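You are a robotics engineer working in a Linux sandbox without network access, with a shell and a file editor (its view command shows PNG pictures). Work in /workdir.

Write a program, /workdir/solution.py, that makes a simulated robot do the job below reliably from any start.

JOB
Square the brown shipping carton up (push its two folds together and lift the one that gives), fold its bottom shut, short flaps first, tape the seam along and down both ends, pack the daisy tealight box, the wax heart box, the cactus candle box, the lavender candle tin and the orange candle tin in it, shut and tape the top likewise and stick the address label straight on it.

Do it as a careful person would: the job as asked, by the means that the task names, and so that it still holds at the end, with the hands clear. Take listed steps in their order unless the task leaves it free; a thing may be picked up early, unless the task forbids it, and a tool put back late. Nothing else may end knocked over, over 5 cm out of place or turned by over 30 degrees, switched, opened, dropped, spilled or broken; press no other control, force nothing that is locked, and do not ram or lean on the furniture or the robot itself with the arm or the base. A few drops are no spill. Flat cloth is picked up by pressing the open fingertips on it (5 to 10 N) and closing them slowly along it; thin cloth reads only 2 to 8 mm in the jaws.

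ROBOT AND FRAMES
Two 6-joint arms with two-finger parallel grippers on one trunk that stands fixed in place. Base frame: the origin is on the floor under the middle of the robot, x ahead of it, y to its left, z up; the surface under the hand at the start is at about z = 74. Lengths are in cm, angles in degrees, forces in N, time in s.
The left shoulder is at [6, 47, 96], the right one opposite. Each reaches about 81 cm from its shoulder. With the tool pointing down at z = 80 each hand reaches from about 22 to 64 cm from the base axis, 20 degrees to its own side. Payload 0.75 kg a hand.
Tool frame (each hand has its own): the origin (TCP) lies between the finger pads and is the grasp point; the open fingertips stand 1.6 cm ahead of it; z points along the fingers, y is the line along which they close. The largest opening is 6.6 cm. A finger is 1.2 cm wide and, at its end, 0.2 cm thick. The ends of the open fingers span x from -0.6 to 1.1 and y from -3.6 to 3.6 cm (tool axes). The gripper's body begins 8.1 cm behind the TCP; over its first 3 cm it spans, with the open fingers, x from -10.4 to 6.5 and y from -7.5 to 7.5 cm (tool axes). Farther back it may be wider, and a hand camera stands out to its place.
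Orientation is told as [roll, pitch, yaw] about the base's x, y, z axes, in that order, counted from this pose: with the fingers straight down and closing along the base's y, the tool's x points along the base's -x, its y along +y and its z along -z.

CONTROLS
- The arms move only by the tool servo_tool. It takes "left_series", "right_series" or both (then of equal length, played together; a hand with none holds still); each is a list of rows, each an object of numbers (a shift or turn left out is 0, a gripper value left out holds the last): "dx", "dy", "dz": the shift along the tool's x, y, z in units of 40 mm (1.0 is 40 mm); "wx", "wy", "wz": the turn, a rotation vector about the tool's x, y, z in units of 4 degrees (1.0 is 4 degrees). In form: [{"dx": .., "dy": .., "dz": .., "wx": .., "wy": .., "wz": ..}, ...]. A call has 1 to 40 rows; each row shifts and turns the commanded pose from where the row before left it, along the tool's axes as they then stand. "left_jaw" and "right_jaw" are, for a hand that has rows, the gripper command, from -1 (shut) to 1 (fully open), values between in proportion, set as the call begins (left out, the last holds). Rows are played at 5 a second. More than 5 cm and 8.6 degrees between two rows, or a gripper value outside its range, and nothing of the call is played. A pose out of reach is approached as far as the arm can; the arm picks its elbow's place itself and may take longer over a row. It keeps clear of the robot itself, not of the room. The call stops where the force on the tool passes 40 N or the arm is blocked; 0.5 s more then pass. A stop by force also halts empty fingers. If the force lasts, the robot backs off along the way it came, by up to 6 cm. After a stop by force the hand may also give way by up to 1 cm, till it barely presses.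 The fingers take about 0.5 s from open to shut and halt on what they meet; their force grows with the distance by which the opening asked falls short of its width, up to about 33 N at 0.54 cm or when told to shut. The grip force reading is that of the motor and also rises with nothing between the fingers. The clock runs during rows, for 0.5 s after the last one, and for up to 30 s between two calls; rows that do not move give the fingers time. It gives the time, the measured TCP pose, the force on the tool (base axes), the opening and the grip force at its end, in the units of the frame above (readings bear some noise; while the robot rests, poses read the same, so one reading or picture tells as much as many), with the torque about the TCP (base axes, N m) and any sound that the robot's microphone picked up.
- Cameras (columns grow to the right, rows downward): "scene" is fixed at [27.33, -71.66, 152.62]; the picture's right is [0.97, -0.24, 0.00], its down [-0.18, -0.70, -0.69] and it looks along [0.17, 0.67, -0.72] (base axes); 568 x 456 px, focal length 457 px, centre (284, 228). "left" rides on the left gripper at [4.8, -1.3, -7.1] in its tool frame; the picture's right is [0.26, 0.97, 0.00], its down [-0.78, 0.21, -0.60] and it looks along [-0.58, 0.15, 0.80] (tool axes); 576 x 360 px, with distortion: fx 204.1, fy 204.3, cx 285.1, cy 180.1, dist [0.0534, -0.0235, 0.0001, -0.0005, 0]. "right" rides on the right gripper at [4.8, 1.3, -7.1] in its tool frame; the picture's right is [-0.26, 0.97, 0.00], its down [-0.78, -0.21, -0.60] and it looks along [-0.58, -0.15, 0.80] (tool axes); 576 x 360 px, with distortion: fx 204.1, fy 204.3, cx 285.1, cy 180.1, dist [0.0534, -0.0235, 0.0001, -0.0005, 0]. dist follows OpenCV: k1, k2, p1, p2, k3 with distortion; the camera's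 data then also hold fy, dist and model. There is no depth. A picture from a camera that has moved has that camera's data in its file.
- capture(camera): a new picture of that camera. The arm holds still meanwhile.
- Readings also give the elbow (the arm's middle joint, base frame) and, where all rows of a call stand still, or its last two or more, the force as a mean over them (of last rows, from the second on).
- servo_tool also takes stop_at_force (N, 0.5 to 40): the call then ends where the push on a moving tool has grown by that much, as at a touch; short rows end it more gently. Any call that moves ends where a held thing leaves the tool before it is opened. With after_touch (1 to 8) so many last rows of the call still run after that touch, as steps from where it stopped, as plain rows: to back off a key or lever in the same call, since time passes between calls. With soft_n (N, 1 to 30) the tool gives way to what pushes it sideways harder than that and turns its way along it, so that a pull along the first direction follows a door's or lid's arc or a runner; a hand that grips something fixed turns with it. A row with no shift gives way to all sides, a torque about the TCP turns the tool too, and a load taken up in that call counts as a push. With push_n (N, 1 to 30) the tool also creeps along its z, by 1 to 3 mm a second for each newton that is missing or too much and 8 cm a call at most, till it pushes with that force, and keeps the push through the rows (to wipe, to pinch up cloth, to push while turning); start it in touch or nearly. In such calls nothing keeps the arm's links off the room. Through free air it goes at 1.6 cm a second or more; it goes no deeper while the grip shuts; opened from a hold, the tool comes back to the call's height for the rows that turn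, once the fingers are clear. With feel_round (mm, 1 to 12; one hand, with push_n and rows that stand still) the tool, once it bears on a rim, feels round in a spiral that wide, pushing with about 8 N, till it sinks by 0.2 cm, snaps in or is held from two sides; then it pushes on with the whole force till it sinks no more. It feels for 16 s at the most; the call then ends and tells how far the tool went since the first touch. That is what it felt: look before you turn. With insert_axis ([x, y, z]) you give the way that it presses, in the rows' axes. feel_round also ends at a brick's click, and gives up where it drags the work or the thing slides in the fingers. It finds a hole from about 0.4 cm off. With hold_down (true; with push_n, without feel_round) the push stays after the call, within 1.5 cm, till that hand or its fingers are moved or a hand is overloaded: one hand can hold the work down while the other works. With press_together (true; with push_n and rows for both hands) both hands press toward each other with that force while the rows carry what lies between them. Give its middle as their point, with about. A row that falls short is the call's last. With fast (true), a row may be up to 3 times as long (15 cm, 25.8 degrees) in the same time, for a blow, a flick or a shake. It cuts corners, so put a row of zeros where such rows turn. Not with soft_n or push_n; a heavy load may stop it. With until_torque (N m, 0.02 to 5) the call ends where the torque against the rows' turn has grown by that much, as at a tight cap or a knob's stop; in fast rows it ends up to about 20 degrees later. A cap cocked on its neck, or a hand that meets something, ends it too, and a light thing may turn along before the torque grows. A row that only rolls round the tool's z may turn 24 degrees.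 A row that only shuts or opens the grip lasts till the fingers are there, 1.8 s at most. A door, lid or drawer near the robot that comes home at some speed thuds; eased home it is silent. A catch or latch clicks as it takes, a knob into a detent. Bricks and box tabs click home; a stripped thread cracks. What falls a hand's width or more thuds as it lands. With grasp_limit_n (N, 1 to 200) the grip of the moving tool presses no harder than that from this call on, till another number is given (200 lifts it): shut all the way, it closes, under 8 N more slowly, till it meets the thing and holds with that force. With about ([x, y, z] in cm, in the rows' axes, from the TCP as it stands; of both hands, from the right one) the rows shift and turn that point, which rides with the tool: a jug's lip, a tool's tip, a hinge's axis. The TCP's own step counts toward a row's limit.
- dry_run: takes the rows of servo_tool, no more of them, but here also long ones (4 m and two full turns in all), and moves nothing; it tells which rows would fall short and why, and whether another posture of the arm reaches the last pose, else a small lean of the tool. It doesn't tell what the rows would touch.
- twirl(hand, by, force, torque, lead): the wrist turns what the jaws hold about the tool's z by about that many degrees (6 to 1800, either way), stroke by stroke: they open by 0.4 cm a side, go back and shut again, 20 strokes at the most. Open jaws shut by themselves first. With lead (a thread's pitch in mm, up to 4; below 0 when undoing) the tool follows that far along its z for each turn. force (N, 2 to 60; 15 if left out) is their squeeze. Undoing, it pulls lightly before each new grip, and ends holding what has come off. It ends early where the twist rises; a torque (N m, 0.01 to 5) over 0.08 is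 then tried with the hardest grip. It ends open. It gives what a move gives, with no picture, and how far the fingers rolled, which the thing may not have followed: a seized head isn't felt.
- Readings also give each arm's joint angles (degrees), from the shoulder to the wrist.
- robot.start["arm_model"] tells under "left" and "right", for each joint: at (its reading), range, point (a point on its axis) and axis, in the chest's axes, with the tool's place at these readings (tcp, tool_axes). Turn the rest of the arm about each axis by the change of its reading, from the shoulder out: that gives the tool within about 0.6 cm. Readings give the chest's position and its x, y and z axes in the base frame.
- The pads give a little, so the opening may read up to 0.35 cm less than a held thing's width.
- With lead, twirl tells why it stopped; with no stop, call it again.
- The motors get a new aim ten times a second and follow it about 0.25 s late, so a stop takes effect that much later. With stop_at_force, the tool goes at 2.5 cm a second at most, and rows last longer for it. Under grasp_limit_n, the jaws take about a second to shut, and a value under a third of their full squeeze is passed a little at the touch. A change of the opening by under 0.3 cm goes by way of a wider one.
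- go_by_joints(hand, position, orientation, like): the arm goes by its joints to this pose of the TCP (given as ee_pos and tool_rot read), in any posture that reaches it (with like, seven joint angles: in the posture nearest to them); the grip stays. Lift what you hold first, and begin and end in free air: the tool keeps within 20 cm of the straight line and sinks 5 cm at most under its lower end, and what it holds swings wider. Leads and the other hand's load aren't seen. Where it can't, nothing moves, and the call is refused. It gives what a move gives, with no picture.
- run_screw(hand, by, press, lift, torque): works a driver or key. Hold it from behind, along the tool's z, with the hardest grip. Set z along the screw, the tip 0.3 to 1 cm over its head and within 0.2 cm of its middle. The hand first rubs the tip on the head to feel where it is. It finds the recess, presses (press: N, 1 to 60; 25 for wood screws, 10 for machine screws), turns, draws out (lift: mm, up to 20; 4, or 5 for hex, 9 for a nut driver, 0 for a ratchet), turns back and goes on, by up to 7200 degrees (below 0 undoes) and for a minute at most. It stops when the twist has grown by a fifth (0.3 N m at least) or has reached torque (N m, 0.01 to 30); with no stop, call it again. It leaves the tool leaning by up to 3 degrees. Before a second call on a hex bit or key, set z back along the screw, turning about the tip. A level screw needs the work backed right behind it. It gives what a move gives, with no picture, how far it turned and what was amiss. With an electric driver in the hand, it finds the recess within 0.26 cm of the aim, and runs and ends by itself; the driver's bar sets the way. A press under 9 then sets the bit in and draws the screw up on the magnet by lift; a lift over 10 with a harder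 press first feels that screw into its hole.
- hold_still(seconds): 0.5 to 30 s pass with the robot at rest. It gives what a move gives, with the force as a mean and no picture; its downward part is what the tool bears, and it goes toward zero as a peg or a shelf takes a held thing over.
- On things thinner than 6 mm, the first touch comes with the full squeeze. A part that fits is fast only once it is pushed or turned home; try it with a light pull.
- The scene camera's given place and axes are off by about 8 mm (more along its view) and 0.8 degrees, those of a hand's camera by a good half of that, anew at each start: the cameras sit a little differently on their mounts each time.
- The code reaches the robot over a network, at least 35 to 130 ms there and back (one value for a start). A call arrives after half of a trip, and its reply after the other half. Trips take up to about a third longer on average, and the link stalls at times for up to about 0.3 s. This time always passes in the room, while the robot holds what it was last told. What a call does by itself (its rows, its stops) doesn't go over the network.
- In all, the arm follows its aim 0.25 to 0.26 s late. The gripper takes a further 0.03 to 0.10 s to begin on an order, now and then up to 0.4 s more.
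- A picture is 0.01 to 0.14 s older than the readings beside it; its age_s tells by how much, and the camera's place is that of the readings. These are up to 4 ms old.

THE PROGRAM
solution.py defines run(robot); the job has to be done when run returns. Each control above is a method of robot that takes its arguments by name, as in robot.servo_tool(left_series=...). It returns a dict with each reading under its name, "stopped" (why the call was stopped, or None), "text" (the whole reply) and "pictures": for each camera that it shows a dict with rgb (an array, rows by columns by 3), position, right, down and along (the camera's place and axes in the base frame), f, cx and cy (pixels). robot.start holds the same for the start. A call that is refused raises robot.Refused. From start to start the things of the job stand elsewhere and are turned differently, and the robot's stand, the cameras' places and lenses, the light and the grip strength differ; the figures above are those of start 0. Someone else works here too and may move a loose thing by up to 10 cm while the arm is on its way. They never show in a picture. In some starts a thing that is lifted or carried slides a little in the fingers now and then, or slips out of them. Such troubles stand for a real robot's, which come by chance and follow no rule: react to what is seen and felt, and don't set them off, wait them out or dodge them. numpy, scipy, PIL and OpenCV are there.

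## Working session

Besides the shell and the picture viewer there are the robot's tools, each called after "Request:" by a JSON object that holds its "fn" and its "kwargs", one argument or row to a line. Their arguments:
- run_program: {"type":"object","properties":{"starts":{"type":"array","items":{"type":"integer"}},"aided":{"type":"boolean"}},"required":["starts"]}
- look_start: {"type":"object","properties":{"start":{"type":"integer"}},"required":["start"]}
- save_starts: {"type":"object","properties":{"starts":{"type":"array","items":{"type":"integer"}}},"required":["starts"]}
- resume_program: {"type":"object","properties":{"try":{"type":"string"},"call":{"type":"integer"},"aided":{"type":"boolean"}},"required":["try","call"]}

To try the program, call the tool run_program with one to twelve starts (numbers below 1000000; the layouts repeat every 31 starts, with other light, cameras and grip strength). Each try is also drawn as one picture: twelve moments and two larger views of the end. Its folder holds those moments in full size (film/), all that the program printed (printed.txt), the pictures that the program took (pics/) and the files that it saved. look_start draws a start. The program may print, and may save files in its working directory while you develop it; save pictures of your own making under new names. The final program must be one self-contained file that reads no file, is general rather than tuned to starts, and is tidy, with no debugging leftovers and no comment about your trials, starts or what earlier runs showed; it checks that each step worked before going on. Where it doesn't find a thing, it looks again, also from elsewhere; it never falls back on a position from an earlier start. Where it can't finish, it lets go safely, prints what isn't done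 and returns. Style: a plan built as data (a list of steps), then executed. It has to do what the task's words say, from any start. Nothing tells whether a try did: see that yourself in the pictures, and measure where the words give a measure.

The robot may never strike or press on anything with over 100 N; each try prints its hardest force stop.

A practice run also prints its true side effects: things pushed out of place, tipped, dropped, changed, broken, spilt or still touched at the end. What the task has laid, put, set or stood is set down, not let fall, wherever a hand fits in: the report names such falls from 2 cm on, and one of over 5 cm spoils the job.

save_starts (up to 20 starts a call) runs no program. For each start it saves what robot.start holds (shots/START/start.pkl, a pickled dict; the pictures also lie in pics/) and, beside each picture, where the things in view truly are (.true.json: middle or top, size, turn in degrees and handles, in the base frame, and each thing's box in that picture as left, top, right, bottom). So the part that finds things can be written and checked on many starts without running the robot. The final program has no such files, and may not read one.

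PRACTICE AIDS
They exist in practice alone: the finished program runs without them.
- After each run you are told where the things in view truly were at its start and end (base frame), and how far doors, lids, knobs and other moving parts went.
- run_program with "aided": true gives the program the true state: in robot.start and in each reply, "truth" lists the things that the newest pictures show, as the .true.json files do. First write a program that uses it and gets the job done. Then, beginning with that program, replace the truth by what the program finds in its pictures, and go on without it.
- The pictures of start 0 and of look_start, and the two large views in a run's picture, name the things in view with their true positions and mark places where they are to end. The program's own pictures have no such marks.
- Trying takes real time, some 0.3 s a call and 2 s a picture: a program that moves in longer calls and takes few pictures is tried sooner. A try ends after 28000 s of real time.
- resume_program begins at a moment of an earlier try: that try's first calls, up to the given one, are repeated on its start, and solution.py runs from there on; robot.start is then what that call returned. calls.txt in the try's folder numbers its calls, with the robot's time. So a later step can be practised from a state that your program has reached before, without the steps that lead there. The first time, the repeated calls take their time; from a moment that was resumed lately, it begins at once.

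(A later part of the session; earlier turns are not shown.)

Request:
{"fn": "run_program", "kwargs": {
  "starts": [204,1062,1047,1009,1061,1056,1010,1083,1038,1026,1003,1087],
  "aided": true
}}

```text
start 204: the program ran to its end; ended at 1320 s after 672 calls; force stops 0; side effects: none; picture: runs/110_start204/film.png
truly, at the start (base frame, cm): brown shipping carton middle [39.7, -12.4, 74.2], turned -82.0 degrees; daisy tealight box middle [39.8, 20.1, 75.2], turned -25.0 degrees; brown shipping carton inside top [35.3, -13.1, 82.8], turned -82.0 degrees; wax heart box middle [28.7, 15.2, 75.3], turned -85.0 degrees; cactus candle box middle [30.0, 6.1, 76.0], turned -100.0 degrees; lavender candle tin middle [43.9, 6.1, 75.9], turned 92.0 degrees; orange candle tin middle [54.2, 25.0, 75.9], turned -9.0 degrees; address label middle [53.0, 10.6, 81.5], turned -80.0 degrees; brown shipping carton left bottom flap middle [30.3, -10.3, 74.9], turned to 0.0 degrees (shut 90.0, open 0.0); brown shipping carton front bottom flap middle [30.5, -13.8, 74.2], turned to 0.0 degrees (shut 90.0, open 0.0); brown shipping carton left wall middle [39.2, -9.0, 74.9], turned to 2.0 degrees (shut 90.0, open 0.0); brown shipping carton back bottom flap middle [33.0, -30.6, 75.2], turned to 0.0 degrees (shut 90.0, open 0.0); brown shipping carton left top flap middle [48.1, -7.7, 74.9], turned to 0.0 degrees (shut 90.0, open 0.0); brown shipping carton front top flap middle [49.0, -11.1, 74.2], turned to 0.0 degrees (shut 90.0, open 0.0); brown shipping carton back wall middle [42.2, -29.3, 75.2], turned to 178.0 degrees (shut 90.0, open 0.0); brown shipping carton back top flap middle [51.5, -27.9, 75.2], turned to 0.0 degrees (shut 90.0, open 0.0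)
truly, at the end (base frame, cm): brown shipping carton middle [46.6, -10.8, 79.2], turned -49.0 degrees; address label middle [36.0, -17.8, 84.5], turned -138.0 degrees; red tape gun middle [42.6, -60.2, 76.9], turned -4.0 degrees; brown shipping carton right top flap middle [45.3, -22.5, 83.9], turned to 90.0 degrees (shut 90.0, open 0.0); brown shipping carton back top flap middle [36.8, -19.4, 84.3], turned to 90.3 degrees (shut 90.0, open 0.0); brown shipping carton right wall middle [48.1, -25.7, 79.2], turned to 89.6 degrees (shut 90.0, open 0.0); brown shipping carton back wall middle [33.6, -22.3, 79.2], turned to 90.4 degrees (shut 90.0, open 0.0); brown shipping carton front top flap middle [43.4, -13.6, 84.3], turned to 90.2 degrees (shut 90.0, open 0.0)
truly, parts that move: brown shipping carton left bottom flap turns from 90 (shut) to 0 (open) degrees: 0 at the start, 0 to 147.7 on the way, 89.7 at the end; brown shipping carton front bottom flap turns from 90 (shut) to 0 (open) degrees: 0 at the start, 0 to 90.3 on the way, 90 at the end; brown shipping carton left wall turns from 90 (shut) to 0 (open) degrees: 2 at the start, 2 to 135 on the way, 89.6 at the end; brown shipping carton back bottom flap turns from 90 (shut) to 0 (open) degrees: 0 at the start, 0 to 90.4 on the way, 90 at the end; brown shipping carton left top flap turns from 90 (shut) to 0 (open) degrees: 0 at the start, 0 to 141.7 on the way, 90 at the end; brown shipping carton front top flap turns from 90 (shut) to 0 (open) degrees: 0 at the start, -85.1 to 90.3 on the way, 90.2 at the end; brown shipping carton back wall turns from 90 (shut) to 0 (open) degrees: 178 at the start, 45 to 178 on the way, 90.4 at the end; brown shipping carton back top flap turns from 90 (shut) to 0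 (open) degrees: 0 at the start, -89.5 to 90.3 on the way, 90.3 at the end

start 1062: the program ran to its end; ended at 1429 s after 691 calls; force stops 0; side effects: none; picture: runs/110_start1062/film.png
truly, at the start (base frame, cm): brown shipping carton middle [38.1, -11.1, 74.2], turned -91.0 degrees; daisy tealight box middle [43.0, 19.6, 75.2], turned -132.0 degrees; brown shipping carton inside top [33.6, -11.1, 82.8], turned -91.0 degrees; wax heart box middle [33.2, 24.3, 75.3], turned -93.0 degrees; cactus candle box middle [37.4, 7.5, 76.0], turned -27.0 degrees; lavender candle tin middle [45.5, 7.5, 75.9], turned -91.0 degrees; orange candle tin middle [58.2, 24.0, 75.9], turned 156.0 degrees; address label middle [58.8, 10.8, 81.5], turned -98.0 degrees; brown shipping carton left wall middle [38.1, -7.6, 74.9], turned to 2.0 degrees (shut 90.0, open 0.0); brown shipping carton left bottom flap middle [29.1, -7.5, 74.9], turned to 0.0 degrees (shut 90.0, open 0.0); brown shipping carton front bottom flap middle [28.7, -11.0, 74.2], turned to 0.0 degrees (shut 90.0, open 0.0); brown shipping carton left top flap middle [47.1, -7.7, 74.9], turned to 0.0 degrees (shut 90.0, open 0.0); brown shipping carton front top flap middle [47.4, -11.2, 74.2], turned to 0.0 degrees (shut 90.0, open 0.0); brown shipping carton back wall middle [37.9, -28.1, 75.2], turned to 178.0 degrees (shut 90.0, open 0.0); brown shipping carton back bottom flap middle [28.5, -28.0, 75.2], turned to 0.0 degrees (shut 90.0, open 0.0); brown shipping carton back top flap middle [47.3, -28.2, 75.2], turned to 0.0 degrees (shut 90.0, open 0.0)
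truly, at the end (base frame, cm): brown shipping carton middle [46.0, -12.0, 79.2], turned -49.0 degrees; address label middle [35.4, -19.0, 84.5], turned -139.0 degrees; brown shipping carton back top flap middle [36.2, -20.6, 84.3], turned to 90.2 degrees (shut 90.0, open 0.0); brown shipping carton left top flap middle [34.3, -11.8, 83.9], turned to 90.0 degrees (shut 90.0, open 0.0); brown shipping carton back wall middle [33.0, -23.4, 79.2], turned to 90.3 degrees (shut 90.0, open 0.0); brown shipping carton right top flap middle [44.6, -23.6, 83.9], turned to 90.0 degrees (shut 90.0, open 0.0); brown shipping carton front top flap middle [42.8, -14.8, 84.3], turned to 90.2 degrees (shut 90.0, open 0.0); brown shipping carton left wall middle [31.5, -8.5, 79.2], turned to 89.7 degrees (shut 90.0, open 0.0); brown shipping carton right wall middle [47.5, -26.9, 79.2], turned to 89.7 degrees (shut 90.0, open 0.0)
truly, parts that move: brown shipping carton left wall turns from 90 (shut) to 0 (open) degrees: 2 at the start, 2 to 135 on the way, 89.7 at the end; brown shipping carton left bottom flap turns from 90 (shut) to 0 (open) degrees: 0 at the start, 0 to 150.2 on the way, 89.7 at the end; brown shipping carton front bottom flap turns from 90 (shut) to 0 (open) degrees: 0 at the start, 0 to 90.6 on the way, 90 at the end; brown shipping carton left top flap turns from 90 (shut) to 0 (open) degrees: 0 at the start, 0 to 141.5 on the way, 90 at the end; brown shipping carton front top flap turns from 90 (shut) to 0 (open) degrees: 0 at the start, -82.1 to 90.3 on the way, 90.2 at the end; brown shipping carton back wall turns from 90 (shut) to 0 (open) degrees: 178 at the start, 45 to 178 on the way, 90.3 at the end; brown shipping carton back bottom flap turns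 from 90 (shut) to 0 (open) degrees: 0 at the start, 0 to 90.5 on the way, 90 at the end; brown shipping carton back top flap turns from 90 (shut) to 0 (open) degrees: 0 at the start, -89.9 to 90.3 on the way, 90.2 at the end

start 1047: the program ran to its end; ended at 1528 s after 759 calls; force stops 0; side effects: none; picture: runs/110_start1047/film.png
truly, at the start (base frame, cm): brown shipping carton middle [44.4, -6.3, 74.2], turned -89.0 degrees; daisy tealight box middle [50.2, 30.9, 75.2], turned -7.0 degrees; brown shipping carton inside top [39.9, -6.3, 82.8], turned -89.0 degrees; wax heart box middle [37.9, 27.1, 75.3], turned -48.0 degrees; cactus candle box middle [34.7, 13.4, 76.0], turned 159.0 degrees; lavender candle tin middle [43.2, 12.8, 75.9], turned 151.0 degrees; orange candle tin middle [72.4, 30.1, 75.9], turned -179.0 degrees; address label middle [60.8, 16.5, 81.5], turned -77.0 degrees; brown shipping carton left bottom flap middle [35.3, -2.8, 74.9], turned to 0.0 degrees (shut 90.0, open 0.0); brown shipping carton front bottom flap middle [35.0, -6.3, 74.2], turned to 0.0 degrees (shut 90.0, open 0.0); brown shipping carton left wall middle [44.3, -2.7, 74.9], turned to 2.0 degrees (shut 90.0, open 0.0); brown shipping carton back bottom flap middle [35.1, -23.3, 75.2], turned to 0.0 degrees (shut 90.0, open 0.0); brown shipping carton back wall middle [44.5, -23.2, 75.2], turned to 178.0 degrees (shut 90.0, open 0.0); brown shipping carton left top flap middle [53.3, -2.7, 74.9], turned to 0.0 degrees (shut 90.0, open 0.0); brown shipping carton front top flap middle [53.7, -6.2, 74.2], turned to 0.0 degrees (shut 90.0, open 0.0); label feeder middle [63.4, 17.1, 77.7], turned -77.0 degrees
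truly, at the end (base frame, cm): brown shipping carton middle [47.2, -10.8, 79.2], turned -50.0 degrees; address label middle [36.4, -17.6, 84.5], turned -140.0 degrees; brown shipping carton right top flap middle [45.7, -22.5, 83.9], turned to 90.0 degrees (shut 90.0, open 0.0); brown shipping carton back top flap middle [37.3, -19.3, 84.3], turned to 90.3 degrees (shut 90.0, open 0.0); brown shipping carton right wall middle [48.5, -25.7, 79.2], turned to 89.5 degrees (shut 90.0, open 0.0); brown shipping carton back wall middle [34.0, -22.1, 79.2], turned to 90.5 degrees (shut 90.0, open 0.0); red tape gun middle [55.8, -48.3, 76.9], turned -17.0 degrees; brown shipping carton front top flap middle [43.9, -13.6, 84.3], turned to 90.2 degrees (shut 90.0, open 0.0); brown shipping carton left top flap middle [35.5, -10.4, 83.9], turned to 90.0 degrees (shut 90.0, open 0.0)
truly, parts that move: brown shipping carton left bottom flap turns from 90 (shut) to 0 (open) degrees: 0 at the start, 0 to 147.6 on the way, 89.7 at the end; brown shipping carton front bottom flap turns from 90 (shut) to 0 (open) degrees: 0 at the start, -1.4 to 90.5 on the way, 90 at the end; brown shipping carton left wall turns from 90 (shut) to 0 (open) degrees: 2 at the start, 2 to 135 on the way, 89.5 at the end; brown shipping carton back bottom flap turns from 90 (shut) to 0 (open) degrees: 0 at the start, -1.3 to 90.4 on the way, 90 at the end; brown shipping carton back wall turns from 90 (shut) to 0 (open) degrees: 178 at the start, 45 to 178 on the way, 90.5 at the end; brown shipping carton left top flap turns from 90 (shut) to 0 (open) degrees: 0 at the start, 0 to 141.6 on the way, 90 at the end; brown shipping carton front top flap turns from 90 (shut) to 0 (open) degrees: 0 at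 the start, -86.2 to 90.3 on the way, 90.2 at the end; brown shipping carton back top flap turns from 90 (shut) to 0 (open) degrees: 0 at the start, -88.5 to 90.3 on the way, 90.3 at the end

start 1009: the program ran to its end; ended at 1380 s after 716 calls; force stops 0; side effects: none; picture: runs/110_start1009/film.png
truly, at the start (base frame, cm): brown shipping carton middle [50.0, -16.7, 74.2], turned -97.0 degrees; daisy tealight box middle [43.5, 16.8, 75.2], turned -81.0 degrees; brown shipping carton inside top [45.5, -16.2, 82.8], turned -97.0 degrees; wax heart box middle [33.4, 17.0, 75.3], turned 102.0 degrees; cactus candle box middle [39.7, 3.8, 76.0], turned -49.0 degrees; lavender candle tin middle [49.4, 2.4, 75.9], turned -31.0 degrees; orange candle tin middle [59.5, 19.1, 75.9], turned 134.0 degrees; address label middle [59.9, 7.6, 81.5], turned -90.0 degrees; brown shipping carton left bottom flap middle [41.5, -12.2, 74.9], turned to 0.0 degrees (shut 90.0, open 0.0); brown shipping carton front bottom flap middle [40.7, -15.6, 74.2], turned to 0.0 degrees (shut 90.0, open 0.0); label feeder middle [62.5, 7.6, 77.7], turned -90.0 degrees; brown shipping carton left wall middle [50.4, -13.3, 74.9], turned to 2.0 degrees (shut 90.0, open 0.0); brown shipping carton back bottom flap middle [38.7, -32.5, 75.2], turned to 0.0 degrees (shut 90.0, open 0.0)
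truly, at the end (base frame, cm): brown shipping carton middle [46.1, -10.8, 79.2], turned -49.0 degrees; address label middle [35.6, -17.7, 84.5], turned -139.0 degrees; red tape gun middle [43.8, -57.1, 76.9], turned 10.0 degrees; brown shipping carton right top flap middle [44.7, -22.4, 83.9], turned to 90.0 degrees (shut 90.0, open 0.0); brown shipping carton back top flap middle [36.2, -19.3, 84.3], turned to 90.2 degrees (shut 90.0, open 0.0); brown shipping carton right wall middle [47.5, -25.7, 79.2], turned to 89.9 degrees (shut 90.0, open 0.0); brown shipping carton back wall middle [33.0, -22.1, 79.2], turned to 90.1 degrees (shut 90.0, open 0.0); brown shipping carton front top flap middle [42.8, -13.6, 84.3], turned to 90.2 degrees (shut 90.0, open 0.0); brown shipping carton left top flap middle [34.4, -10.5, 83.9], turned to 90.0 degrees (shut 90.0, open 0.0); brown shipping carton left wall middle [31.5, -7.2, 79.2], turned to 89.9 degrees (shut 90.0, open 0.0)
truly, parts that move: brown shipping carton left bottom flap turns from 90 (shut) to 0 (open) degrees: 0 at the start, 0 to 155.8 on the way, 89.7 at the end; brown shipping carton front bottom flap turns from 90 (shut) to 0 (open) degrees: 0 at the start, 0 to 90.5 on the way, 90.1 at the end; brown shipping carton left wall turns from 90 (shut) to 0 (open) degrees: 2 at the start, 2 to 135 on the way, 89.9 at the end; brown shipping carton back bottom flap turns from 90 (shut) to 0 (open) degrees: 0 at the start, 0 to 90.6 on the way, 90 at the end; brown shipping carton back wall turns from 90 (shut) to 0 (open) degrees: 178 at the start, 45 to 178 on the way, 90.1 at the end; brown shipping carton back top flap turns from 90 (shut) to 0 (open) degrees: 0 at the start, -90.4 to 90.3 on the way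, 90.2 at the end; brown shipping carton left top flap turns from 90 (shut) to 0 (open) degrees: 0 at the start, 0 to 141.5 on the way, 90 at the end; brown shipping carton front top flap turns from 90 (shut) to 0 (open) degrees: 0 at the start, -81.9 to 90.3 on the way, 90.2 at the end

start 1061: the program ran to its end; ended at 1324 s after 668 calls; force stops 0; side effects: none; picture: runs/110_start1061/film.png
truly, at the start (base frame, cm): brown shipping carton middle [45.7, -11.8, 74.2], turned -80.0 degrees; daisy tealight box middle [44.6, 24.4, 75.2], turned 152.0 degrees; brown shipping carton inside top [41.3, -12.7, 82.8], turned -80.0 degrees; wax heart box middle [60.4, 26.6, 75.3], turned 18.0 degrees; cactus candle box middle [34.3, 10.5, 76.0], turned 175.0 degrees; lavender candle tin middle [46.0, 8.7, 75.9], turned -10.0 degrees; orange candle tin middle [32.1, 21.5, 75.9], turned -123.0 degrees; address label middle [59.7, 12.9, 81.5], turned -77.0 degrees; brown shipping carton left bottom flap middle [36.2, -10.0, 74.9], turned to 0.0 degrees (shut 90.0, open 0.0); brown shipping carton front bottom flap middle [36.5, -13.5, 74.2], turned to 0.0 degrees (shut 90.0, open 0.0); brown shipping carton left wall middle [45.1, -8.4, 74.9], turned to 2.0 degrees (shut 90.0, open 0.0); brown shipping carton back bottom flap middle [39.6, -30.3, 75.2], turned to 0.0 degrees (shut 90.0, open 0.0); brown shipping carton left top flap middle [53.9, -6.8, 74.9], turned to 0.0 degrees (shut 90.0, open 0.0); brown shipping carton back wall middle [48.8, -28.6, 75.2], turned to 178.0 degrees (shut 90.0, open 0.0); brown shipping carton right bottom flap middle [40.6, -33.6, 74.5], turned to -0.0 degrees (shut 90.0, open 0.0); brown shipping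 carton front top flap middle [54.9, -10.2, 74.2], turned to 0.0 degrees (shut 90.0, open 0.0)
truly, at the end (base frame, cm): brown shipping carton middle [46.5, -11.6, 79.2], turned -49.0 degrees; address label middle [35.8, -18.6, 84.5], turned -139.0 degrees; brown shipping carton left top flap middle [34.8, -11.5, 83.9], turned to 90.0 degrees (shut 90.0, open 0.0); brown shipping carton back top flap middle [36.7, -20.3, 84.3], turned to 90.3 degrees (shut 90.0, open 0.0); brown shipping carton left wall middle [31.9, -8.3, 79.2], turned to 89.7 degrees (shut 90.0, open 0.0); brown shipping carton back wall middle [33.5, -23.2, 79.2], turned to 90.3 degrees (shut 90.0, open 0.0); brown shipping carton front top flap middle [43.2, -14.5, 84.3], turned to 90.2 degrees (shut 90.0, open 0.0); brown shipping carton right top flap middle [45.2, -23.3, 83.9], turned to 90.0 degrees (shut 90.0, open 0.0)
truly, parts that move: brown shipping carton left bottom flap turns from 90 (shut) to 0 (open) degrees: 0 at the start, 0 to 151.9 on the way, 89.7 at the end; brown shipping carton front bottom flap turns from 90 (shut) to 0 (open) degrees: 0 at the start, 0 to 90.5 on the way, 90 at the end; brown shipping carton left wall turns from 90 (shut) to 0 (open) degrees: 2 at the start, 2 to 135 on the way, 89.7 at the end; brown shipping carton back bottom flap turns from 90 (shut) to 0 (open) degrees: 0 at the start, 0 to 90.4 on the way, 90 at the end; brown shipping carton left top flap turns from 90 (shut) to 0 (open) degrees: 0 at the start, 0 to 141.6 on the way, 90 at the end; brown shipping carton back wall turns from 90 (shut) to 0 (open) degrees: 178 at the start, 45 to 178 on the way, 90.3 at the end; brown shipping carton right bottom flap turns from 90 (shut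) to 0 (open) degrees: -0 at the start, -0 to 154.7 on the way, 89.7 at the end; brown shipping carton front top flap turns from 90 (shut) to 0 (open) degrees: 0 at the start, -87.9 to 90.3 on the way, 90.2 at the end

start 1056: the program ran to its end; ended at 966 s after 489 calls; force stops 0; side effects: none; picture: runs/110_start1056/film.png
truly, at the start (base frame, cm): brown shipping carton middle [37.9, -17.0, 74.2], turned -66.0 degrees; daisy tealight box middle [39.5, 12.3, 75.2], turned -99.0 degrees; brown shipping carton inside top [33.9, -18.8, 82.8], turned -66.0 degrees; wax heart box middle [29.9, 15.2, 75.3], turned -34.0 degrees; cactus candle box middle [29.3, 6.4, 76.0], turned -87.0 degrees; lavender candle tin middle [47.9, 6.3, 75.9], turned -117.0 degrees; orange candle tin middle [47.6, 17.8, 75.9], turned -172.0 degrees; address label middle [59.6, 8.3, 81.5], turned -102.0 degrees; brown shipping carton left wall middle [36.5, -13.8, 74.9], turned to 2.0 degrees (shut 90.0, open 0.0); brown shipping carton left bottom flap middle [28.3, -17.5, 74.9], turned to 0.0 degrees (shut 90.0, open 0.0); brown shipping carton front bottom flap middle [29.4, -20.9, 74.2], turned to 0.0 degrees (shut 90.0, open 0.0); brown shipping carton left top flap middle [44.7, -10.1, 74.9], turned to 0.0 degrees (shut 90.0, open 0.0); brown shipping carton front top flap middle [46.5, -13.1, 74.2], turned to 0.0 degrees (shut 90.0, open 0.0); brown shipping carton back wall middle [44.9, -32.5, 75.2], turned to 178.0 degrees (shut 90.0, open 0.0); brown shipping carton back bottom flap middle [36.4, -36.3, 75.2], turned to 0.0 degrees (shut 90.0, open 0.0); brown shipping carton back top flap middle [53.5, -28.6, 75.2], turned to 0.0 degrees (shut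 90.0, open 0.0)
truly, at the end (base frame, cm): brown shipping carton middle [48.8, -18.9, 79.2], turned -76.0 degrees; wax heart box middle [45.5, -28.6, 76.0], turned -161.0 degrees; cactus candle box middle [45.7, -21.5, 76.6], turned -166.0 degrees; lavender candle tin middle [45.8, 11.2, 75.9], turned -125.0 degrees; orange candle tin middle [47.6, 17.8, 75.9], turned -172.0 degrees; address label middle [59.6, 8.3, 81.5], turned -102.0 degrees; brown shipping carton left top flap middle [37.4, -9.2, 88.2], turned to 0.0 degrees (shut 90.0, open 0.0); label feeder middle [62.1, 7.8, 77.7], turned -102.0 degrees; brown shipping carton left wall middle [37.4, -9.2, 79.2], turned to 89.9 degrees (shut 90.0, open 0.0); brown shipping carton right top flap middle [43.3, -32.8, 88.2], turned to -0.0 degrees (shut 90.0, open 0.0); brown shipping carton front top flap middle [51.7, -18.1, 87.3], turned to -45.3 degrees (shut 90.0, open 0.0); brown shipping carton back top flap middle [28.7, -24.0, 87.1], turned to -50.1 degrees (shut 90.0, open 0.0); brown shipping carton right wall middle [43.3, -32.8, 79.2], turned to 89.9 degrees (shut 90.0, open 0.0); red tape gun middle [46.8, -57.0, 76.9], turned 0.0 degrees; brown shipping carton back wall middle [31.9, -23.2, 79.2], turned to 90.1 degrees (shut 90.0, open 0.0); brown shipping carton back bottom flap middle [36.1, -22.1, 74.2], turned to 90.2 degrees (shut 90.0, open 0.0)
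truly, parts that move: brown shipping carton left wall turns from 90 (shut) to 0 (open) degrees: 2 at the start, 2 to 135 on the way, 89.9 at the end; brown shipping carton left bottom flap turns from 90 (shut) to 0 (open) degrees: 0 at the start, 0 to 155.5 on the way, 90 at the end; brown shipping carton front bottom flap turns from 90 (shut) to 0 (open) degrees: 0 at the start, 0 to 90.6 on the way, 90.3 at the end; brown shipping carton left top flap turns from 90 (shut) to 0 (open) degrees: 0 at the start, 0 to 0 on the way, 0 at the end; brown shipping carton front top flap turns from 90 (shut) to 0 (open) degrees: 0 at the start, -81.5 to 6.1 on the way, -45.3 at the end; brown shipping carton back wall turns from 90 (shut) to 0 (open) degrees: 178 at the start, 45 to 178 on the way, 90.1 at the end; brown shipping carton back bottom flap turns from 90 (shut) to 0 (open) degrees: 0 at the start, 0 to 90.6 on the way, 90.2 at the end; brown shipping carton back top flap turns from 90 (shut) to 0 (open) degrees: 0 at the start, -89 to 2.5 on the way, -50.1 at the end

start 1010: the program ran to its end; ended at 1780 s after 888 calls; force stops 0; side effects: none; picture: runs/110_start1010/film.png
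truly, at the start (base frame, cm): brown shipping carton middle [39.7, -12.4, 74.2], turned -82.0 degrees; daisy tealight box middle [39.8, 20.1, 75.2], turned -25.0 degrees; brown shipping carton inside top [35.3, -13.1, 82.8], turned -82.0 degrees; wax heart box middle [28.7, 15.2, 75.3], turned -85.0 degrees; cactus candle box middle [30.0, 6.1, 76.0], turned -100.0 degrees; lavender candle tin middle [43.9, 6.1, 75.9], turned 92.0 degrees; orange candle tin middle [54.2, 25.0, 75.9], turned -9.0 degrees; address label middle [53.0, 10.6, 81.5], turned -80.0 degrees; brown shipping carton left bottom flap middle [30.3, -10.3, 74.9], turned to 0.0 degrees (shut 90.0, open 0.0); brown shipping carton left wall middle [39.2, -9.0, 74.9], turned to 2.0 degrees (shut 90.0, open 0.0); brown shipping carton front bottom flap middle [30.5, -13.8, 74.2], turned to 0.0 degrees (shut 90.0, open 0.0); brown shipping carton left top flap middle [48.1, -7.7, 74.9], turned to 0.0 degrees (shut 90.0, open 0.0); brown shipping carton front top flap middle [49.0, -11.1, 74.2], turned to 0.0 degrees (shut 90.0, open 0.0); brown shipping carton back bottom flap middle [33.0, -30.6, 75.2], turned to 0.0 degrees (shut 90.0, open 0.0); brown shipping carton back wall middle [42.2, -29.3, 75.2], turned to 178.0 degrees (shut 90.0, open 0.0); brown shipping carton right bottom flap middle [33.9, -34.0, 74.5], turned to -0.0 degrees (shut 90.0, open 0.0)
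truly, at the end (base frame, cm): brown shipping carton middle [46.8, -11.2, 79.2], turned -50.0 degrees; address label middle [36.0, -18.1, 84.5], turned -139.0 degrees; brown shipping carton left top flap middle [35.2, -10.8, 83.9], turned to 90.0 degrees (shut 90.0, open 0.0); brown shipping carton back top flap middle [36.9, -19.7, 84.3], turned to 90.3 degrees (shut 90.0, open 0.0); brown shipping carton back wall middle [33.6, -22.4, 79.2], turned to 90.5 degrees (shut 90.0, open 0.0); brown shipping carton left wall middle [32.4, -7.5, 79.2], turned to 89.5 degrees (shut 90.0, open 0.0); brown shipping carton front top flap middle [43.5, -13.9, 84.3], turned to 90.2 degrees (shut 90.0, open 0.0); brown shipping carton right top flap middle [45.3, -22.8, 83.9], turned to 90.0 degrees (shut 90.0, open 0.0)
truly, parts that move: brown shipping carton left bottom flap turns from 90 (shut) to 0 (open) degrees: 0 at the start, 0 to 151.3 on the way, 89.8 at the end; brown shipping carton left wall turns from 90 (shut) to 0 (open) degrees: 2 at the start, 2 to 135 on the way, 89.5 at the end; brown shipping carton front bottom flap turns from 90 (shut) to 0 (open) degrees: 0 at the start, 0 to 90.5 on the way, 90 at the end; brown shipping carton left top flap turns from 90 (shut) to 0 (open) degrees: 0 at the start, 0 to 141.5 on the way, 90 at the end; brown shipping carton front top flap turns from 90 (shut) to 0 (open) degrees: 0 at the start, -85.1 to 90.3 on the way, 90.2 at the end; brown shipping carton back bottom flap turns from 90 (shut) to 0 (open) degrees: 0 at the start, 0 to 90.4 on the way, 90 at the end; brown shipping carton back wall turns from 90 (shut) to 0 (open) degrees: 178 at the start, 45 to 178 on the way, 90.5 at the end; brown shipping carton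 right bottom flap turns from 90 (shut) to 0 (open) degrees: -0 at the start, -0 to 154.7 on the way, 89.7 at the end

start 1083: the program ran to its end; ended at 1415 s after 692 calls; force stops 0; side effects: none; picture: runs/110_start1083/film.png
truly, at the start (base frame, cm): brown shipping carton middle [43.7, -13.8, 74.2], turned -73.0 degrees; daisy tealight box middle [51.2, 17.9, 75.2], turned 176.0 degrees; brown shipping carton inside top [39.4, -15.1, 82.8], turned -73.0 degrees; wax heart box middle [36.0, 11.6, 75.3], turned -28.0 degrees; cactus candle box middle [45.5, 9.3, 76.0], turned -84.0 degrees; lavender candle tin middle [53.4, 9.1, 75.9], turned 93.0 degrees; orange candle tin middle [64.3, 19.6, 75.9], turned -35.0 degrees; address label middle [62.9, 6.9, 81.5], turned -96.0 degrees; brown shipping carton left bottom flap middle [34.0, -13.1, 74.9], turned to 0.0 degrees (shut 90.0, open 0.0); brown shipping carton front bottom flap middle [34.7, -16.6, 74.2], turned to 0.0 degrees (shut 90.0, open 0.0); brown shipping carton left wall middle [42.6, -10.5, 74.9], turned to 2.0 degrees (shut 90.0, open 0.0); brown shipping carton left top flap middle [51.2, -7.8, 74.9], turned to 0.0 degrees (shut 90.0, open 0.0); brown shipping carton back bottom flap middle [39.7, -32.8, 75.2], turned to 0.0 degrees (shut 90.0, open 0.0); brown shipping carton front top flap middle [52.6, -11.0, 74.2], turned to 0.0 degrees (shut 90.0, open 0.0); brown shipping carton back wall middle [48.7, -30.0, 75.2], turned to 178.0 degrees (shut 90.0, open 0.0); brown shipping carton right bottom flap middle [41.2, -36.1, 74.5], turned to -0.0 degrees (shut 90.0, open 0.0)
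truly, at the end (base frame, cm): brown shipping carton middle [46.4, -10.7, 79.2], turned -49.0 degrees; address label middle [35.3, -17.8, 84.5], turned -139.0 degrees; brown shipping carton back top flap middle [36.6, -19.4, 84.3], turned to 90.2 degrees (shut 90.0, open 0.0); brown shipping carton right top flap middle [45.1, -22.4, 83.9], turned to 90.0 degrees (shut 90.0, open 0.0); brown shipping carton back wall middle [33.4, -22.2, 79.2], turned to 90.3 degrees (shut 90.0, open 0.0); brown shipping carton right wall middle [47.9, -25.6, 79.2], turned to 89.7 degrees (shut 90.0, open 0.0); brown shipping carton front top flap middle [43.1, -13.5, 84.3], turned to 90.2 degrees (shut 90.0, open 0.0); brown shipping carton left top flap middle [34.7, -10.5, 83.9], turned to 90.0 degrees (shut 90.0, open 0.0); brown shipping carton left wall middle [31.8, -7.3, 79.2], turned to 89.7 degrees (shut 90.0, open 0.0)
truly, parts that move: brown shipping carton left bottom flap turns from 90 (shut) to 0 (open) degrees: 0 at the start, -0.1 to 148.8 on the way, 89.8 at the end; brown shipping carton front bottom flap turns from 90 (shut) to 0 (open) degrees: 0 at the start, 0 to 90.5 on the way, 90 at the end; brown shipping carton left wall turns from 90 (shut) to 0 (open) degrees: 2 at the start, 2 to 135 on the way, 89.7 at the end; brown shipping carton left top flap turns from 90 (shut) to 0 (open) degrees: 0 at the start, 0 to 141.5 on the way, 90 at the end; brown shipping carton back bottom flap turns from 90 (shut) to 0 (open) degrees: 0 at the start, 0 to 90.4 on the way, 90 at the end; brown shipping carton front top flap turns from 90 (shut) to 0 (open) degrees: 0 at the start, -85.4 to 90.3 on the way, 90.2 at the end; brown shipping carton back wall turns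 from 90 (shut) to 0 (open) degrees: 178 at the start, 45 to 178 on the way, 90.3 at the end; brown shipping carton right bottom flap turns from 90 (shut) to 0 (open) degrees: -0 at the start, -0 to 154.2 on the way, 89.7 at the end

start 1038: the program ran to its end; ended at 1370 s after 717 calls; force stops 0; side effects: none; picture: runs/110_start1038/film.png
truly, at the start (base frame, cm): brown shipping carton middle [44.8, -8.5, 74.2], turned -90.0 degrees; daisy tealight box middle [40.3, 22.0, 75.2], turned -87.0 degrees; brown shipping carton inside top [40.3, -8.5, 82.8], turned -90.0 degrees; wax heart box middle [60.1, 25.5, 75.3], turned 102.0 degrees; cactus candle box middle [29.1, 11.9, 76.0], turned 106.0 degrees; lavender candle tin middle [46.3, 12.2, 75.9], turned 54.0 degrees; orange candle tin middle [48.9, 26.7, 75.9], turned 84.0 degrees; address label middle [55.8, 13.0, 81.5], turned -90.0 degrees; brown shipping carton front bottom flap middle [35.4, -8.5, 74.2], turned to 0.0 degrees (shut 90.0, open 0.0); brown shipping carton left bottom flap middle [35.8, -5.0, 74.9], turned to 0.0 degrees (shut 90.0, open 0.0); brown shipping carton back bottom flap middle [35.4, -25.5, 75.2], turned to 0.0 degrees (shut 90.0, open 0.0); brown shipping carton left wall middle [44.8, -5.0, 74.9], turned to 2.0 degrees (shut 90.0, open 0.0); brown shipping carton right bottom flap middle [35.8, -29.0, 74.5], turned to -0.0 degrees (shut 90.0, open 0.0); brown shipping carton back wall middle [44.8, -25.5, 75.2], turned to 178.0 degrees (shut 90.0, open 0.0); brown shipping carton right wall middle [44.8, -29.0, 74.5], turned to 2.0 degrees (shut 90.0, open 0.0); brown shipping carton left top flap middle [53.8, -5.0, 74.9], turned to 0.0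 degrees (shut 90.0, open 0.0)
truly, at the end (base frame, cm): brown shipping carton middle [46.9, -11.5, 79.2], turned -48.0 degrees; address label middle [36.6, -18.6, 84.5], turned -138.0 degrees; brown shipping carton back top flap middle [37.2, -20.2, 84.3], turned to 90.3 degrees (shut 90.0, open 0.0); brown shipping carton right top flap middle [45.7, -23.2, 83.9], turned to 90.0 degrees (shut 90.0, open 0.0); brown shipping carton back wall middle [34.0, -23.1, 79.2], turned to 90.3 degrees (shut 90.0, open 0.0); brown shipping carton front top flap middle [43.7, -14.4, 84.3], turned to 90.2 degrees (shut 90.0, open 0.0); brown shipping carton left top flap middle [35.2, -11.4, 83.9], turned to 90.0 degrees (shut 90.0, open 0.0); brown shipping carton right wall middle [48.5, -26.4, 79.2], turned to 89.7 degrees (shut 90.0, open 0.0); brown shipping carton left wall middle [32.3, -8.2, 79.2], turned to 89.7 degrees (shut 90.0, open 0.0); red tape gun middle [45.9, -50.7, 76.9], turned 10.0 degrees
truly, parts that move: brown shipping carton front bottom flap turns from 90 (shut) to 0 (open) degrees: 0 at the start, 0 to 90.3 on the way, 90 at the end; brown shipping carton left bottom flap turns from 90 (shut) to 0 (open) degrees: 0 at the start, 0 to 150.2 on the way, 89.7 at the end; brown shipping carton back bottom flap turns from 90 (shut) to 0 (open) degrees: 0 at the start, 0 to 90.3 on the way, 90 at the end; brown shipping carton left wall turns from 90 (shut) to 0 (open) degrees: 2 at the start, 2 to 135 on the way, 89.7 at the end; brown shipping carton right bottom flap turns from 90 (shut) to 0 (open) degrees: -0 at the start, -0 to 147.6 on the way, 89.8 at the end; brown shipping carton back wall turns from 90 (shut) to 0 (open) degrees: 178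 at the start, 45 to 178 on the way, 90.3 at the end; brown shipping carton right wall turns from 90 (shut) to 0 (open) degrees: 2 at the start, 2 to 135 on the way, 89.7 at the end; brown shipping carton left top flap turns from 90 (shut) to 0 (open) degrees: 0 at the start, 0 to 141.5 on the way, 90 at the end

start 1026: the program ran to its end; ended at 1327 s after 661 calls; force stops 0; side effects: none; picture: runs/110_start1026/film.png
truly, at the start (base frame, cm): brown shipping carton middle [49.8, -2.7, 74.2], turned -79.0 degrees; daisy tealight box middle [49.2, 28.1, 75.2], turned -32.0 degrees; brown shipping carton inside top [45.4, -3.5, 82.8], turned -79.0 degrees; wax heart box middle [37.0, 28.2, 75.3], turned 90.0 degrees; cactus candle box middle [40.9, 14.6, 76.0], turned 174.0 degrees; lavender candle tin middle [52.3, 18.1, 75.9], turned -145.0 degrees; orange candle tin middle [63.7, 30.6, 75.9], turned 106.0 degrees; address label middle [64.4, 18.6, 81.5], turned -105.0 degrees; brown shipping carton left bottom flap middle [40.3, -0.9, 74.9], turned to 0.0 degrees (shut 90.0, open 0.0); brown shipping carton front bottom flap middle [40.6, -4.4, 74.2], turned to 0.0 degrees (shut 90.0, open 0.0); brown shipping carton left wall middle [49.2, 0.7, 74.9], turned to 2.0 degrees (shut 90.0, open 0.0); brown shipping carton back bottom flap middle [43.7, -21.1, 75.2], turned to 0.0 degrees (shut 90.0, open 0.0); brown shipping carton back wall middle [52.9, -19.4, 75.2], turned to 178.0 degrees (shut 90.0, open 0.0); brown shipping carton left top flap middle [58.0, 2.4, 74.9], turned to 0.0 degrees (shut 90.0, open 0.0); brown shipping carton front top flap middle [59.0, -1.0, 74.2], turned to 0.0 degrees (shut 90.0, open 0.0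); label feeder middle [66.9, 17.9, 77.7], turned -105.0 degrees
truly, at the end (base frame, cm): brown shipping carton middle [46.8, -12.0, 79.2], turned -50.0 degrees; address label middle [36.0, -18.7, 84.5], turned -139.0 degrees; brown shipping carton left top flap middle [35.1, -11.7, 83.9], turned to 89.9 degrees (shut 90.0, open 0.0); brown shipping carton back top flap middle [36.9, -20.5, 84.3], turned to 90.2 degrees (shut 90.0, open 0.0); brown shipping carton back wall middle [33.6, -23.3, 79.2], turned to 90.4 degrees (shut 90.0, open 0.0); brown shipping carton left wall middle [32.3, -8.4, 79.2], turned to 89.6 degrees (shut 90.0, open 0.0); brown shipping carton front top flap middle [43.5, -14.8, 84.3], turned to 90.2 degrees (shut 90.0, open 0.0); brown shipping carton right top flap middle [45.3, -23.7, 83.9], turned to 89.9 degrees (shut 90.0, open 0.0)
truly, parts that move: brown shipping carton left bottom flap turns from 90 (shut) to 0 (open) degrees: 0 at the start, 0 to 142.8 on the way, 89.7 at the end; brown shipping carton front bottom flap turns from 90 (shut) to 0 (open) degrees: 0 at the start, 0 to 90.5 on the way, 90 at the end; brown shipping carton left wall turns from 90 (shut) to 0 (open) degrees: 2 at the start, 2 to 135 on the way, 89.6 at the end; brown shipping carton back bottom flap turns from 90 (shut) to 0 (open) degrees: 0 at the start, 0 to 90.4 on the way, 90 at the end; brown shipping carton back wall turns from 90 (shut) to 0 (open) degrees: 178 at the start, 45 to 178 on the way, 90.4 at the end; brown shipping carton left top flap turns from 90 (shut) to 0 (open) degrees: 0 at the start, 0 to 141.6 on the way, 89.9 at the end; brown shipping carton front top flap turns from 90 (shut) to 0 (open) degrees: 0 at the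 start, -84.5 to 90.3 on the way, 90.2 at the end; brown shipping carton back top flap turns from 90 (shut) to 0 (open) degrees: 0 at the start, -90.3 to 90.3 on the way, 90.2 at the end

start 1003: the program ran to its end; ended at 1318 s after 665 calls; force stops 0; side effects: none; picture: runs/110_start1003/film.png
truly, at the start (base frame, cm): brown shipping carton middle [41.7, -11.5, 74.2], turned -84.0 degrees; daisy tealight box middle [42.2, 21.9, 75.2], turned -75.0 degrees; brown shipping carton inside top [37.3, -12.0, 82.8], turned -84.0 degrees; wax heart box middle [33.7, 25.1, 75.3], turned -82.0 degrees; cactus candle box middle [31.8, 11.5, 76.0], turned -38.0 degrees; lavender candle tin middle [46.2, 9.4, 75.9], turned -85.0 degrees; orange candle tin middle [59.5, 24.9, 75.9], turned 122.0 degrees; address label middle [57.1, 12.1, 81.5], turned -80.0 degrees; brown shipping carton left bottom flap middle [32.4, -8.9, 74.9], turned to 0.0 degrees (shut 90.0, open 0.0); brown shipping carton front bottom flap middle [32.4, -12.4, 74.2], turned to 0.0 degrees (shut 90.0, open 0.0); label feeder middle [59.7, 12.6, 77.7], turned -80.0 degrees; brown shipping carton left wall middle [41.4, -8.0, 74.9], turned to 2.0 degrees (shut 90.0, open 0.0); brown shipping carton left top flap middle [50.3, -7.2, 74.9], turned to 0.0 degrees (shut 90.0, open 0.0); brown shipping carton back bottom flap middle [34.0, -29.3, 75.2], turned to 0.0 degrees (shut 90.0, open 0.0); brown shipping carton front top flap middle [51.1, -10.6, 74.2], turned to 0.0 degrees (shut 90.0, open 0.0); brown shipping carton back wall middle [43.4, -28.4, 75.2], turned to 178.0 degrees (shut 90.0, open 0.0)
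truly, at the end (base frame, cm): brown shipping carton middle [46.2, -11.7, 79.2], turned -49.0 degrees; address label middle [35.7, -18.7, 84.5], turned -139.0 degrees; brown shipping carton back top flap middle [36.5, -20.4, 84.3], turned to 90.2 degrees (shut 90.0, open 0.0); brown shipping carton left top flap middle [34.6, -11.6, 83.9], turned to 89.9 degrees (shut 90.0, open 0.0); brown shipping carton back wall middle [33.3, -23.3, 79.2], turned to 90.3 degrees (shut 90.0, open 0.0); brown shipping carton right top flap middle [44.9, -23.4, 83.9], turned to 89.9 degrees (shut 90.0, open 0.0); brown shipping carton front top flap middle [43.0, -14.6, 84.3], turned to 90.2 degrees (shut 90.0, open 0.0); brown shipping carton left wall middle [31.7, -8.3, 79.2], turned to 89.7 degrees (shut 90.0, open 0.0); brown shipping carton right wall middle [47.8, -26.7, 79.2], turned to 89.7 degrees (shut 90.0, open 0.0)
truly, parts that move: brown shipping carton left bottom flap turns from 90 (shut) to 0 (open) degrees: 0 at the start, 0 to 150.5 on the way, 89.7 at the end; brown shipping carton front bottom flap turns from 90 (shut) to 0 (open) degrees: 0 at the start, 0 to 90.4 on the way, 90 at the end; brown shipping carton left wall turns from 90 (shut) to 0 (open) degrees: 2 at the start, 2 to 135 on the way, 89.7 at the end; brown shipping carton left top flap turns from 90 (shut) to 0 (open) degrees: 0 at the start, 0 to 141.5 on the way, 89.9 at the end; brown shipping carton back bottom flap turns from 90 (shut) to 0 (open) degrees: 0 at the start, 0 to 90.3 on the way, 90 at the end; brown shipping carton front top flap turns from 90 (shut) to 0 (open) degrees: 0 at the start, -80.3 to 90.3 on the way, 90.2 at the end; brown shipping carton back wall turns from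 90 (shut) to 0 (open) degrees: 178 at the start, 45 to 178 on the way, 90.3 at the end; brown shipping carton right bottom flap turns from 90 (shut) to 0 (open) degrees: -0 at the start, -0 to 148 on the way, 89.7 at the end

start 1087: the program ran to its end; ended at 1327 s after 646 calls; force stops 0; side effects: none; picture: runs/110_start1087/film.png
truly, at the start (base frame, cm): brown shipping carton middle [37.9, -17.0, 74.2], turned -66.0 degrees; daisy tealight box middle [39.5, 12.3, 75.2], turned -99.0 degrees; brown shipping carton inside top [33.9, -18.8, 82.8], turned -66.0 degrees; wax heart box middle [29.9, 15.2, 75.3], turned -34.0 degrees; cactus candle box middle [29.3, 6.4, 76.0], turned -87.0 degrees; lavender candle tin middle [47.9, 6.3, 75.9], turned -117.0 degrees; orange candle tin middle [47.6, 17.8, 75.9], turned -172.0 degrees; address label middle [59.5, 8.3, 81.5], turned -102.0 degrees; brown shipping carton left bottom flap middle [28.3, -17.5, 74.9], turned to 0.0 degrees (shut 90.0, open 0.0); brown shipping carton left wall middle [36.5, -13.8, 74.9], turned to 2.0 degrees (shut 90.0, open 0.0); brown shipping carton front bottom flap middle [29.4, -20.9, 74.2], turned to 0.0 degrees (shut 90.0, open 0.0); brown shipping carton left top flap middle [44.7, -10.1, 74.9], turned to 0.0 degrees (shut 90.0, open 0.0); brown shipping carton front top flap middle [46.5, -13.1, 74.2], turned to 0.0 degrees (shut 90.0, open 0.0); brown shipping carton back bottom flap middle [36.4, -36.3, 75.2], turned to 0.0 degrees (shut 90.0, open 0.0); brown shipping carton back wall middle [44.9, -32.5, 75.2], turned to 178.0 degrees (shut 90.0, open 0.0); brown shipping carton right bottom flap middle [38.2, -39.4, 74.5], turned to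 -0.0 degrees (shut 90.0, open 0.0)
truly, at the end (base frame, cm): brown shipping carton middle [46.6, -11.4, 79.2], turned -49.0 degrees; address label middle [35.9, -18.2, 84.5], turned -139.0 degrees; brown shipping carton back top flap middle [36.7, -19.9, 84.3], turned to 90.2 degrees (shut 90.0, open 0.0); brown shipping carton left top flap middle [34.8, -11.2, 83.9], turned to 90.0 degrees (shut 90.0, open 0.0); brown shipping carton back wall middle [33.4, -22.8, 79.2], turned to 90.0 degrees (shut 90.0, open 0.0); brown shipping carton right top flap middle [45.2, -23.0, 83.9], turned to 90.0 degrees (shut 90.0, open 0.0); brown shipping carton front top flap middle [43.3, -14.2, 84.3], turned to 90.2 degrees (shut 90.0, open 0.0); brown shipping carton left wall middle [32.0, -7.9, 79.2], turned to 90.0 degrees (shut 90.0, open 0.0); brown shipping carton right wall middle [48.0, -26.3, 79.2], turned to 90.0 degrees (shut 90.0, open 0.0)
truly, parts that move: brown shipping carton left bottom flap turns from 90 (shut) to 0 (open) degrees: 0 at the start, 0 to 148.2 on the way, 89.7 at the end; brown shipping carton left wall turns from 90 (shut) to 0 (open) degrees: 2 at the start, 2 to 135 on the way, 90 at the end; brown shipping carton front bottom flap turns from 90 (shut) to 0 (open) degrees: 0 at the start, 0 to 90.6 on the way, 90.1 at the end; brown shipping carton left top flap turns from 90 (shut) to 0 (open) degrees: 0 at the start, 0 to 141.5 on the way, 90 at the end; brown shipping carton front top flap turns from 90 (shut) to 0 (open) degrees: 0 at the start, -83.1 to 90.3 on the way, 90.2 at the end; brown shipping carton back bottom flap turns from 90 (shut) to 0 (open) degrees: 0 at the start, 0 to 90.6 on the way, 90 at the end; brown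 shipping carton back wall turns from 90 (shut) to 0 (open) degrees: 178 at the start, 45 to 178 on the way, 90 at the end; brown shipping carton right bottom flap turns from 90 (shut) to 0 (open) degrees: -0 at the start, -0 to 154.5 on the way, 89.7 at the end
```

```bash
cd /workdir; dev/tr 110 | grep -v "TEXT\|^wall\|^FINI" | sed 's/ d=.*//' | cut -c1-200; dev/sp 110_start1056 405 490 | grep -v "find \(tape\|label\|orange\)" | cut -c1-130 | head -40
```

```text
#### runs/110_start1003
#### runs/110_start1009
  [442 t=862.9 step 16:] #465 !!TROUBLE the lavender candle tin has been moved pack/pick_up/confirm
#### runs/110_start1010
  [546 t=1086.0 step 21:] #589 !!TROUBLE the tape has parted tape_seam/stick/roll
  [628 t=1254.1 step 21:] #674 !!TROUBLE the tape has parted tape_seam/stick/roll
  [713 t=1425.9 step 21:] #743 !!TROUBLE the tape has parted tape_seam/stick/dab/roll
#### runs/110_start1026
#### runs/110_start1038
  [35 t=90.6 step 1:] #72 !!TROUBLE the label feeder is not to be seen survey_table/find
#### runs/110_start1047
  [133 t=323.7 step 8:] #164 !!TROUBLE the tape has parted tape_seam/stick/dab/roll
  [522 t=1065.2 step 17:] #531 !!TROUBLE the orange candle tin has been moved pack/hand_over/shift_good/pick_up/confirm
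#### runs/110_start1056
  [393 t=812.9 step 16:] #402 !!TROUBLE the lavender candle tin has been moved pack/hand_over/shift_good/pick_up/confirm
  [393 t=812.9 step 16:] #426 !!TROUBLE a finger has come down on the lavender candle tin pack/hand_over/shift_good/pick_up
  [393 t=812.9 step 16:] #450 !!TROUBLE a finger has come down on the lavender candle tin pack/hand_over/shift_good/pick_up
  [393 t=812.9 step 16:] #474 !!TROUBLE a finger has come down on the lavender candle tin pack/hand_over/shift_good/pick_up
FAILED pack the lavender candle tin
#### runs/110_start1061
#### runs/110_start1062
#### runs/110_start1083
  [320 t=698.5 step 14:] #327 !!TROUBLE the wax heart box has been moved pack/hand_over/shift_good/pick_up/confirm
#### runs/110_start1087
#### runs/110_start204
#425 down lavend l 0 in tool [0.6 -0.7 3.6] in carton [30.4 -12.9 -3.3] yaw -47 tilt 1 w 6.61 lag [0.3 -0.2 2.1] 
#426 !!TROUBLE a finger has come down on the lavender candle tin pack/hand_over/shift_good/pick_up d=[-0 -0.1 -0] dyaw=-0 tilt 90 
 carton 0 [40.3 -21] 104 0 [1 0 -50 -45] 0.05 0.94
 find lavend [45.2 11.7] 0 [0.04 0.04 0] 0.93 1.0
 spot [29.25 9.25 75.9] 300 1.5 1.5
 grasp left lavend [45 12] 1.4 0
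 find lavend [45.8 11.9] 0 [0.07 0.15 0] 0.7 0.86
#449 down lavend l 0 in tool [0.5 -0.8 3.6] in carton [30.3 -12.9 -3.3] yaw -49 tilt 0 w 6.61 lag [0.3 -0.2 2.1] 
#450 !!TROUBLE a finger has come down on the lavender candle tin pack/hand_over/shift_good/pick_up d=[-0 -0.1 -0] dyaw=-0 tilt 90 
 carton 0 [40.3 -21] 104 0 [1 0 -50 -45] 0.05 0.93
 find lavend [45.3 11.6] 0 [0.04 0.04 0] 0.93 1.0
 spot [29.25 9.25 75.9] 300 1.5 1.5
 grasp left lavend [45 12] 1.4 0
 find lavend [45.8 11.9] 0 [0.08 0.14 0] 0.72 0.86
#473 down lavend l 0 in tool [0.1 -0.8 3.6] in carton [30 -13.1 -3.3] yaw -49 tilt 0 w 6.61 lag [0.4 -0.1 2.1] 
#474 !!TROUBLE a finger has come down on the lavender candle tin pack/hand_over/shift_good/pick_up d=[0 -0.1 -0] dyaw=-0 tilt 90 l
 carton 0 [40.3 -21] 104 0 [0 0 -50 -44] 0.05 0.94
 find lavend [45.7 11.2] 0 [0.05 0.04 0] 0.91 1.0
FAILED pack the lavender candle tin
wall 1086 cpu 70
```

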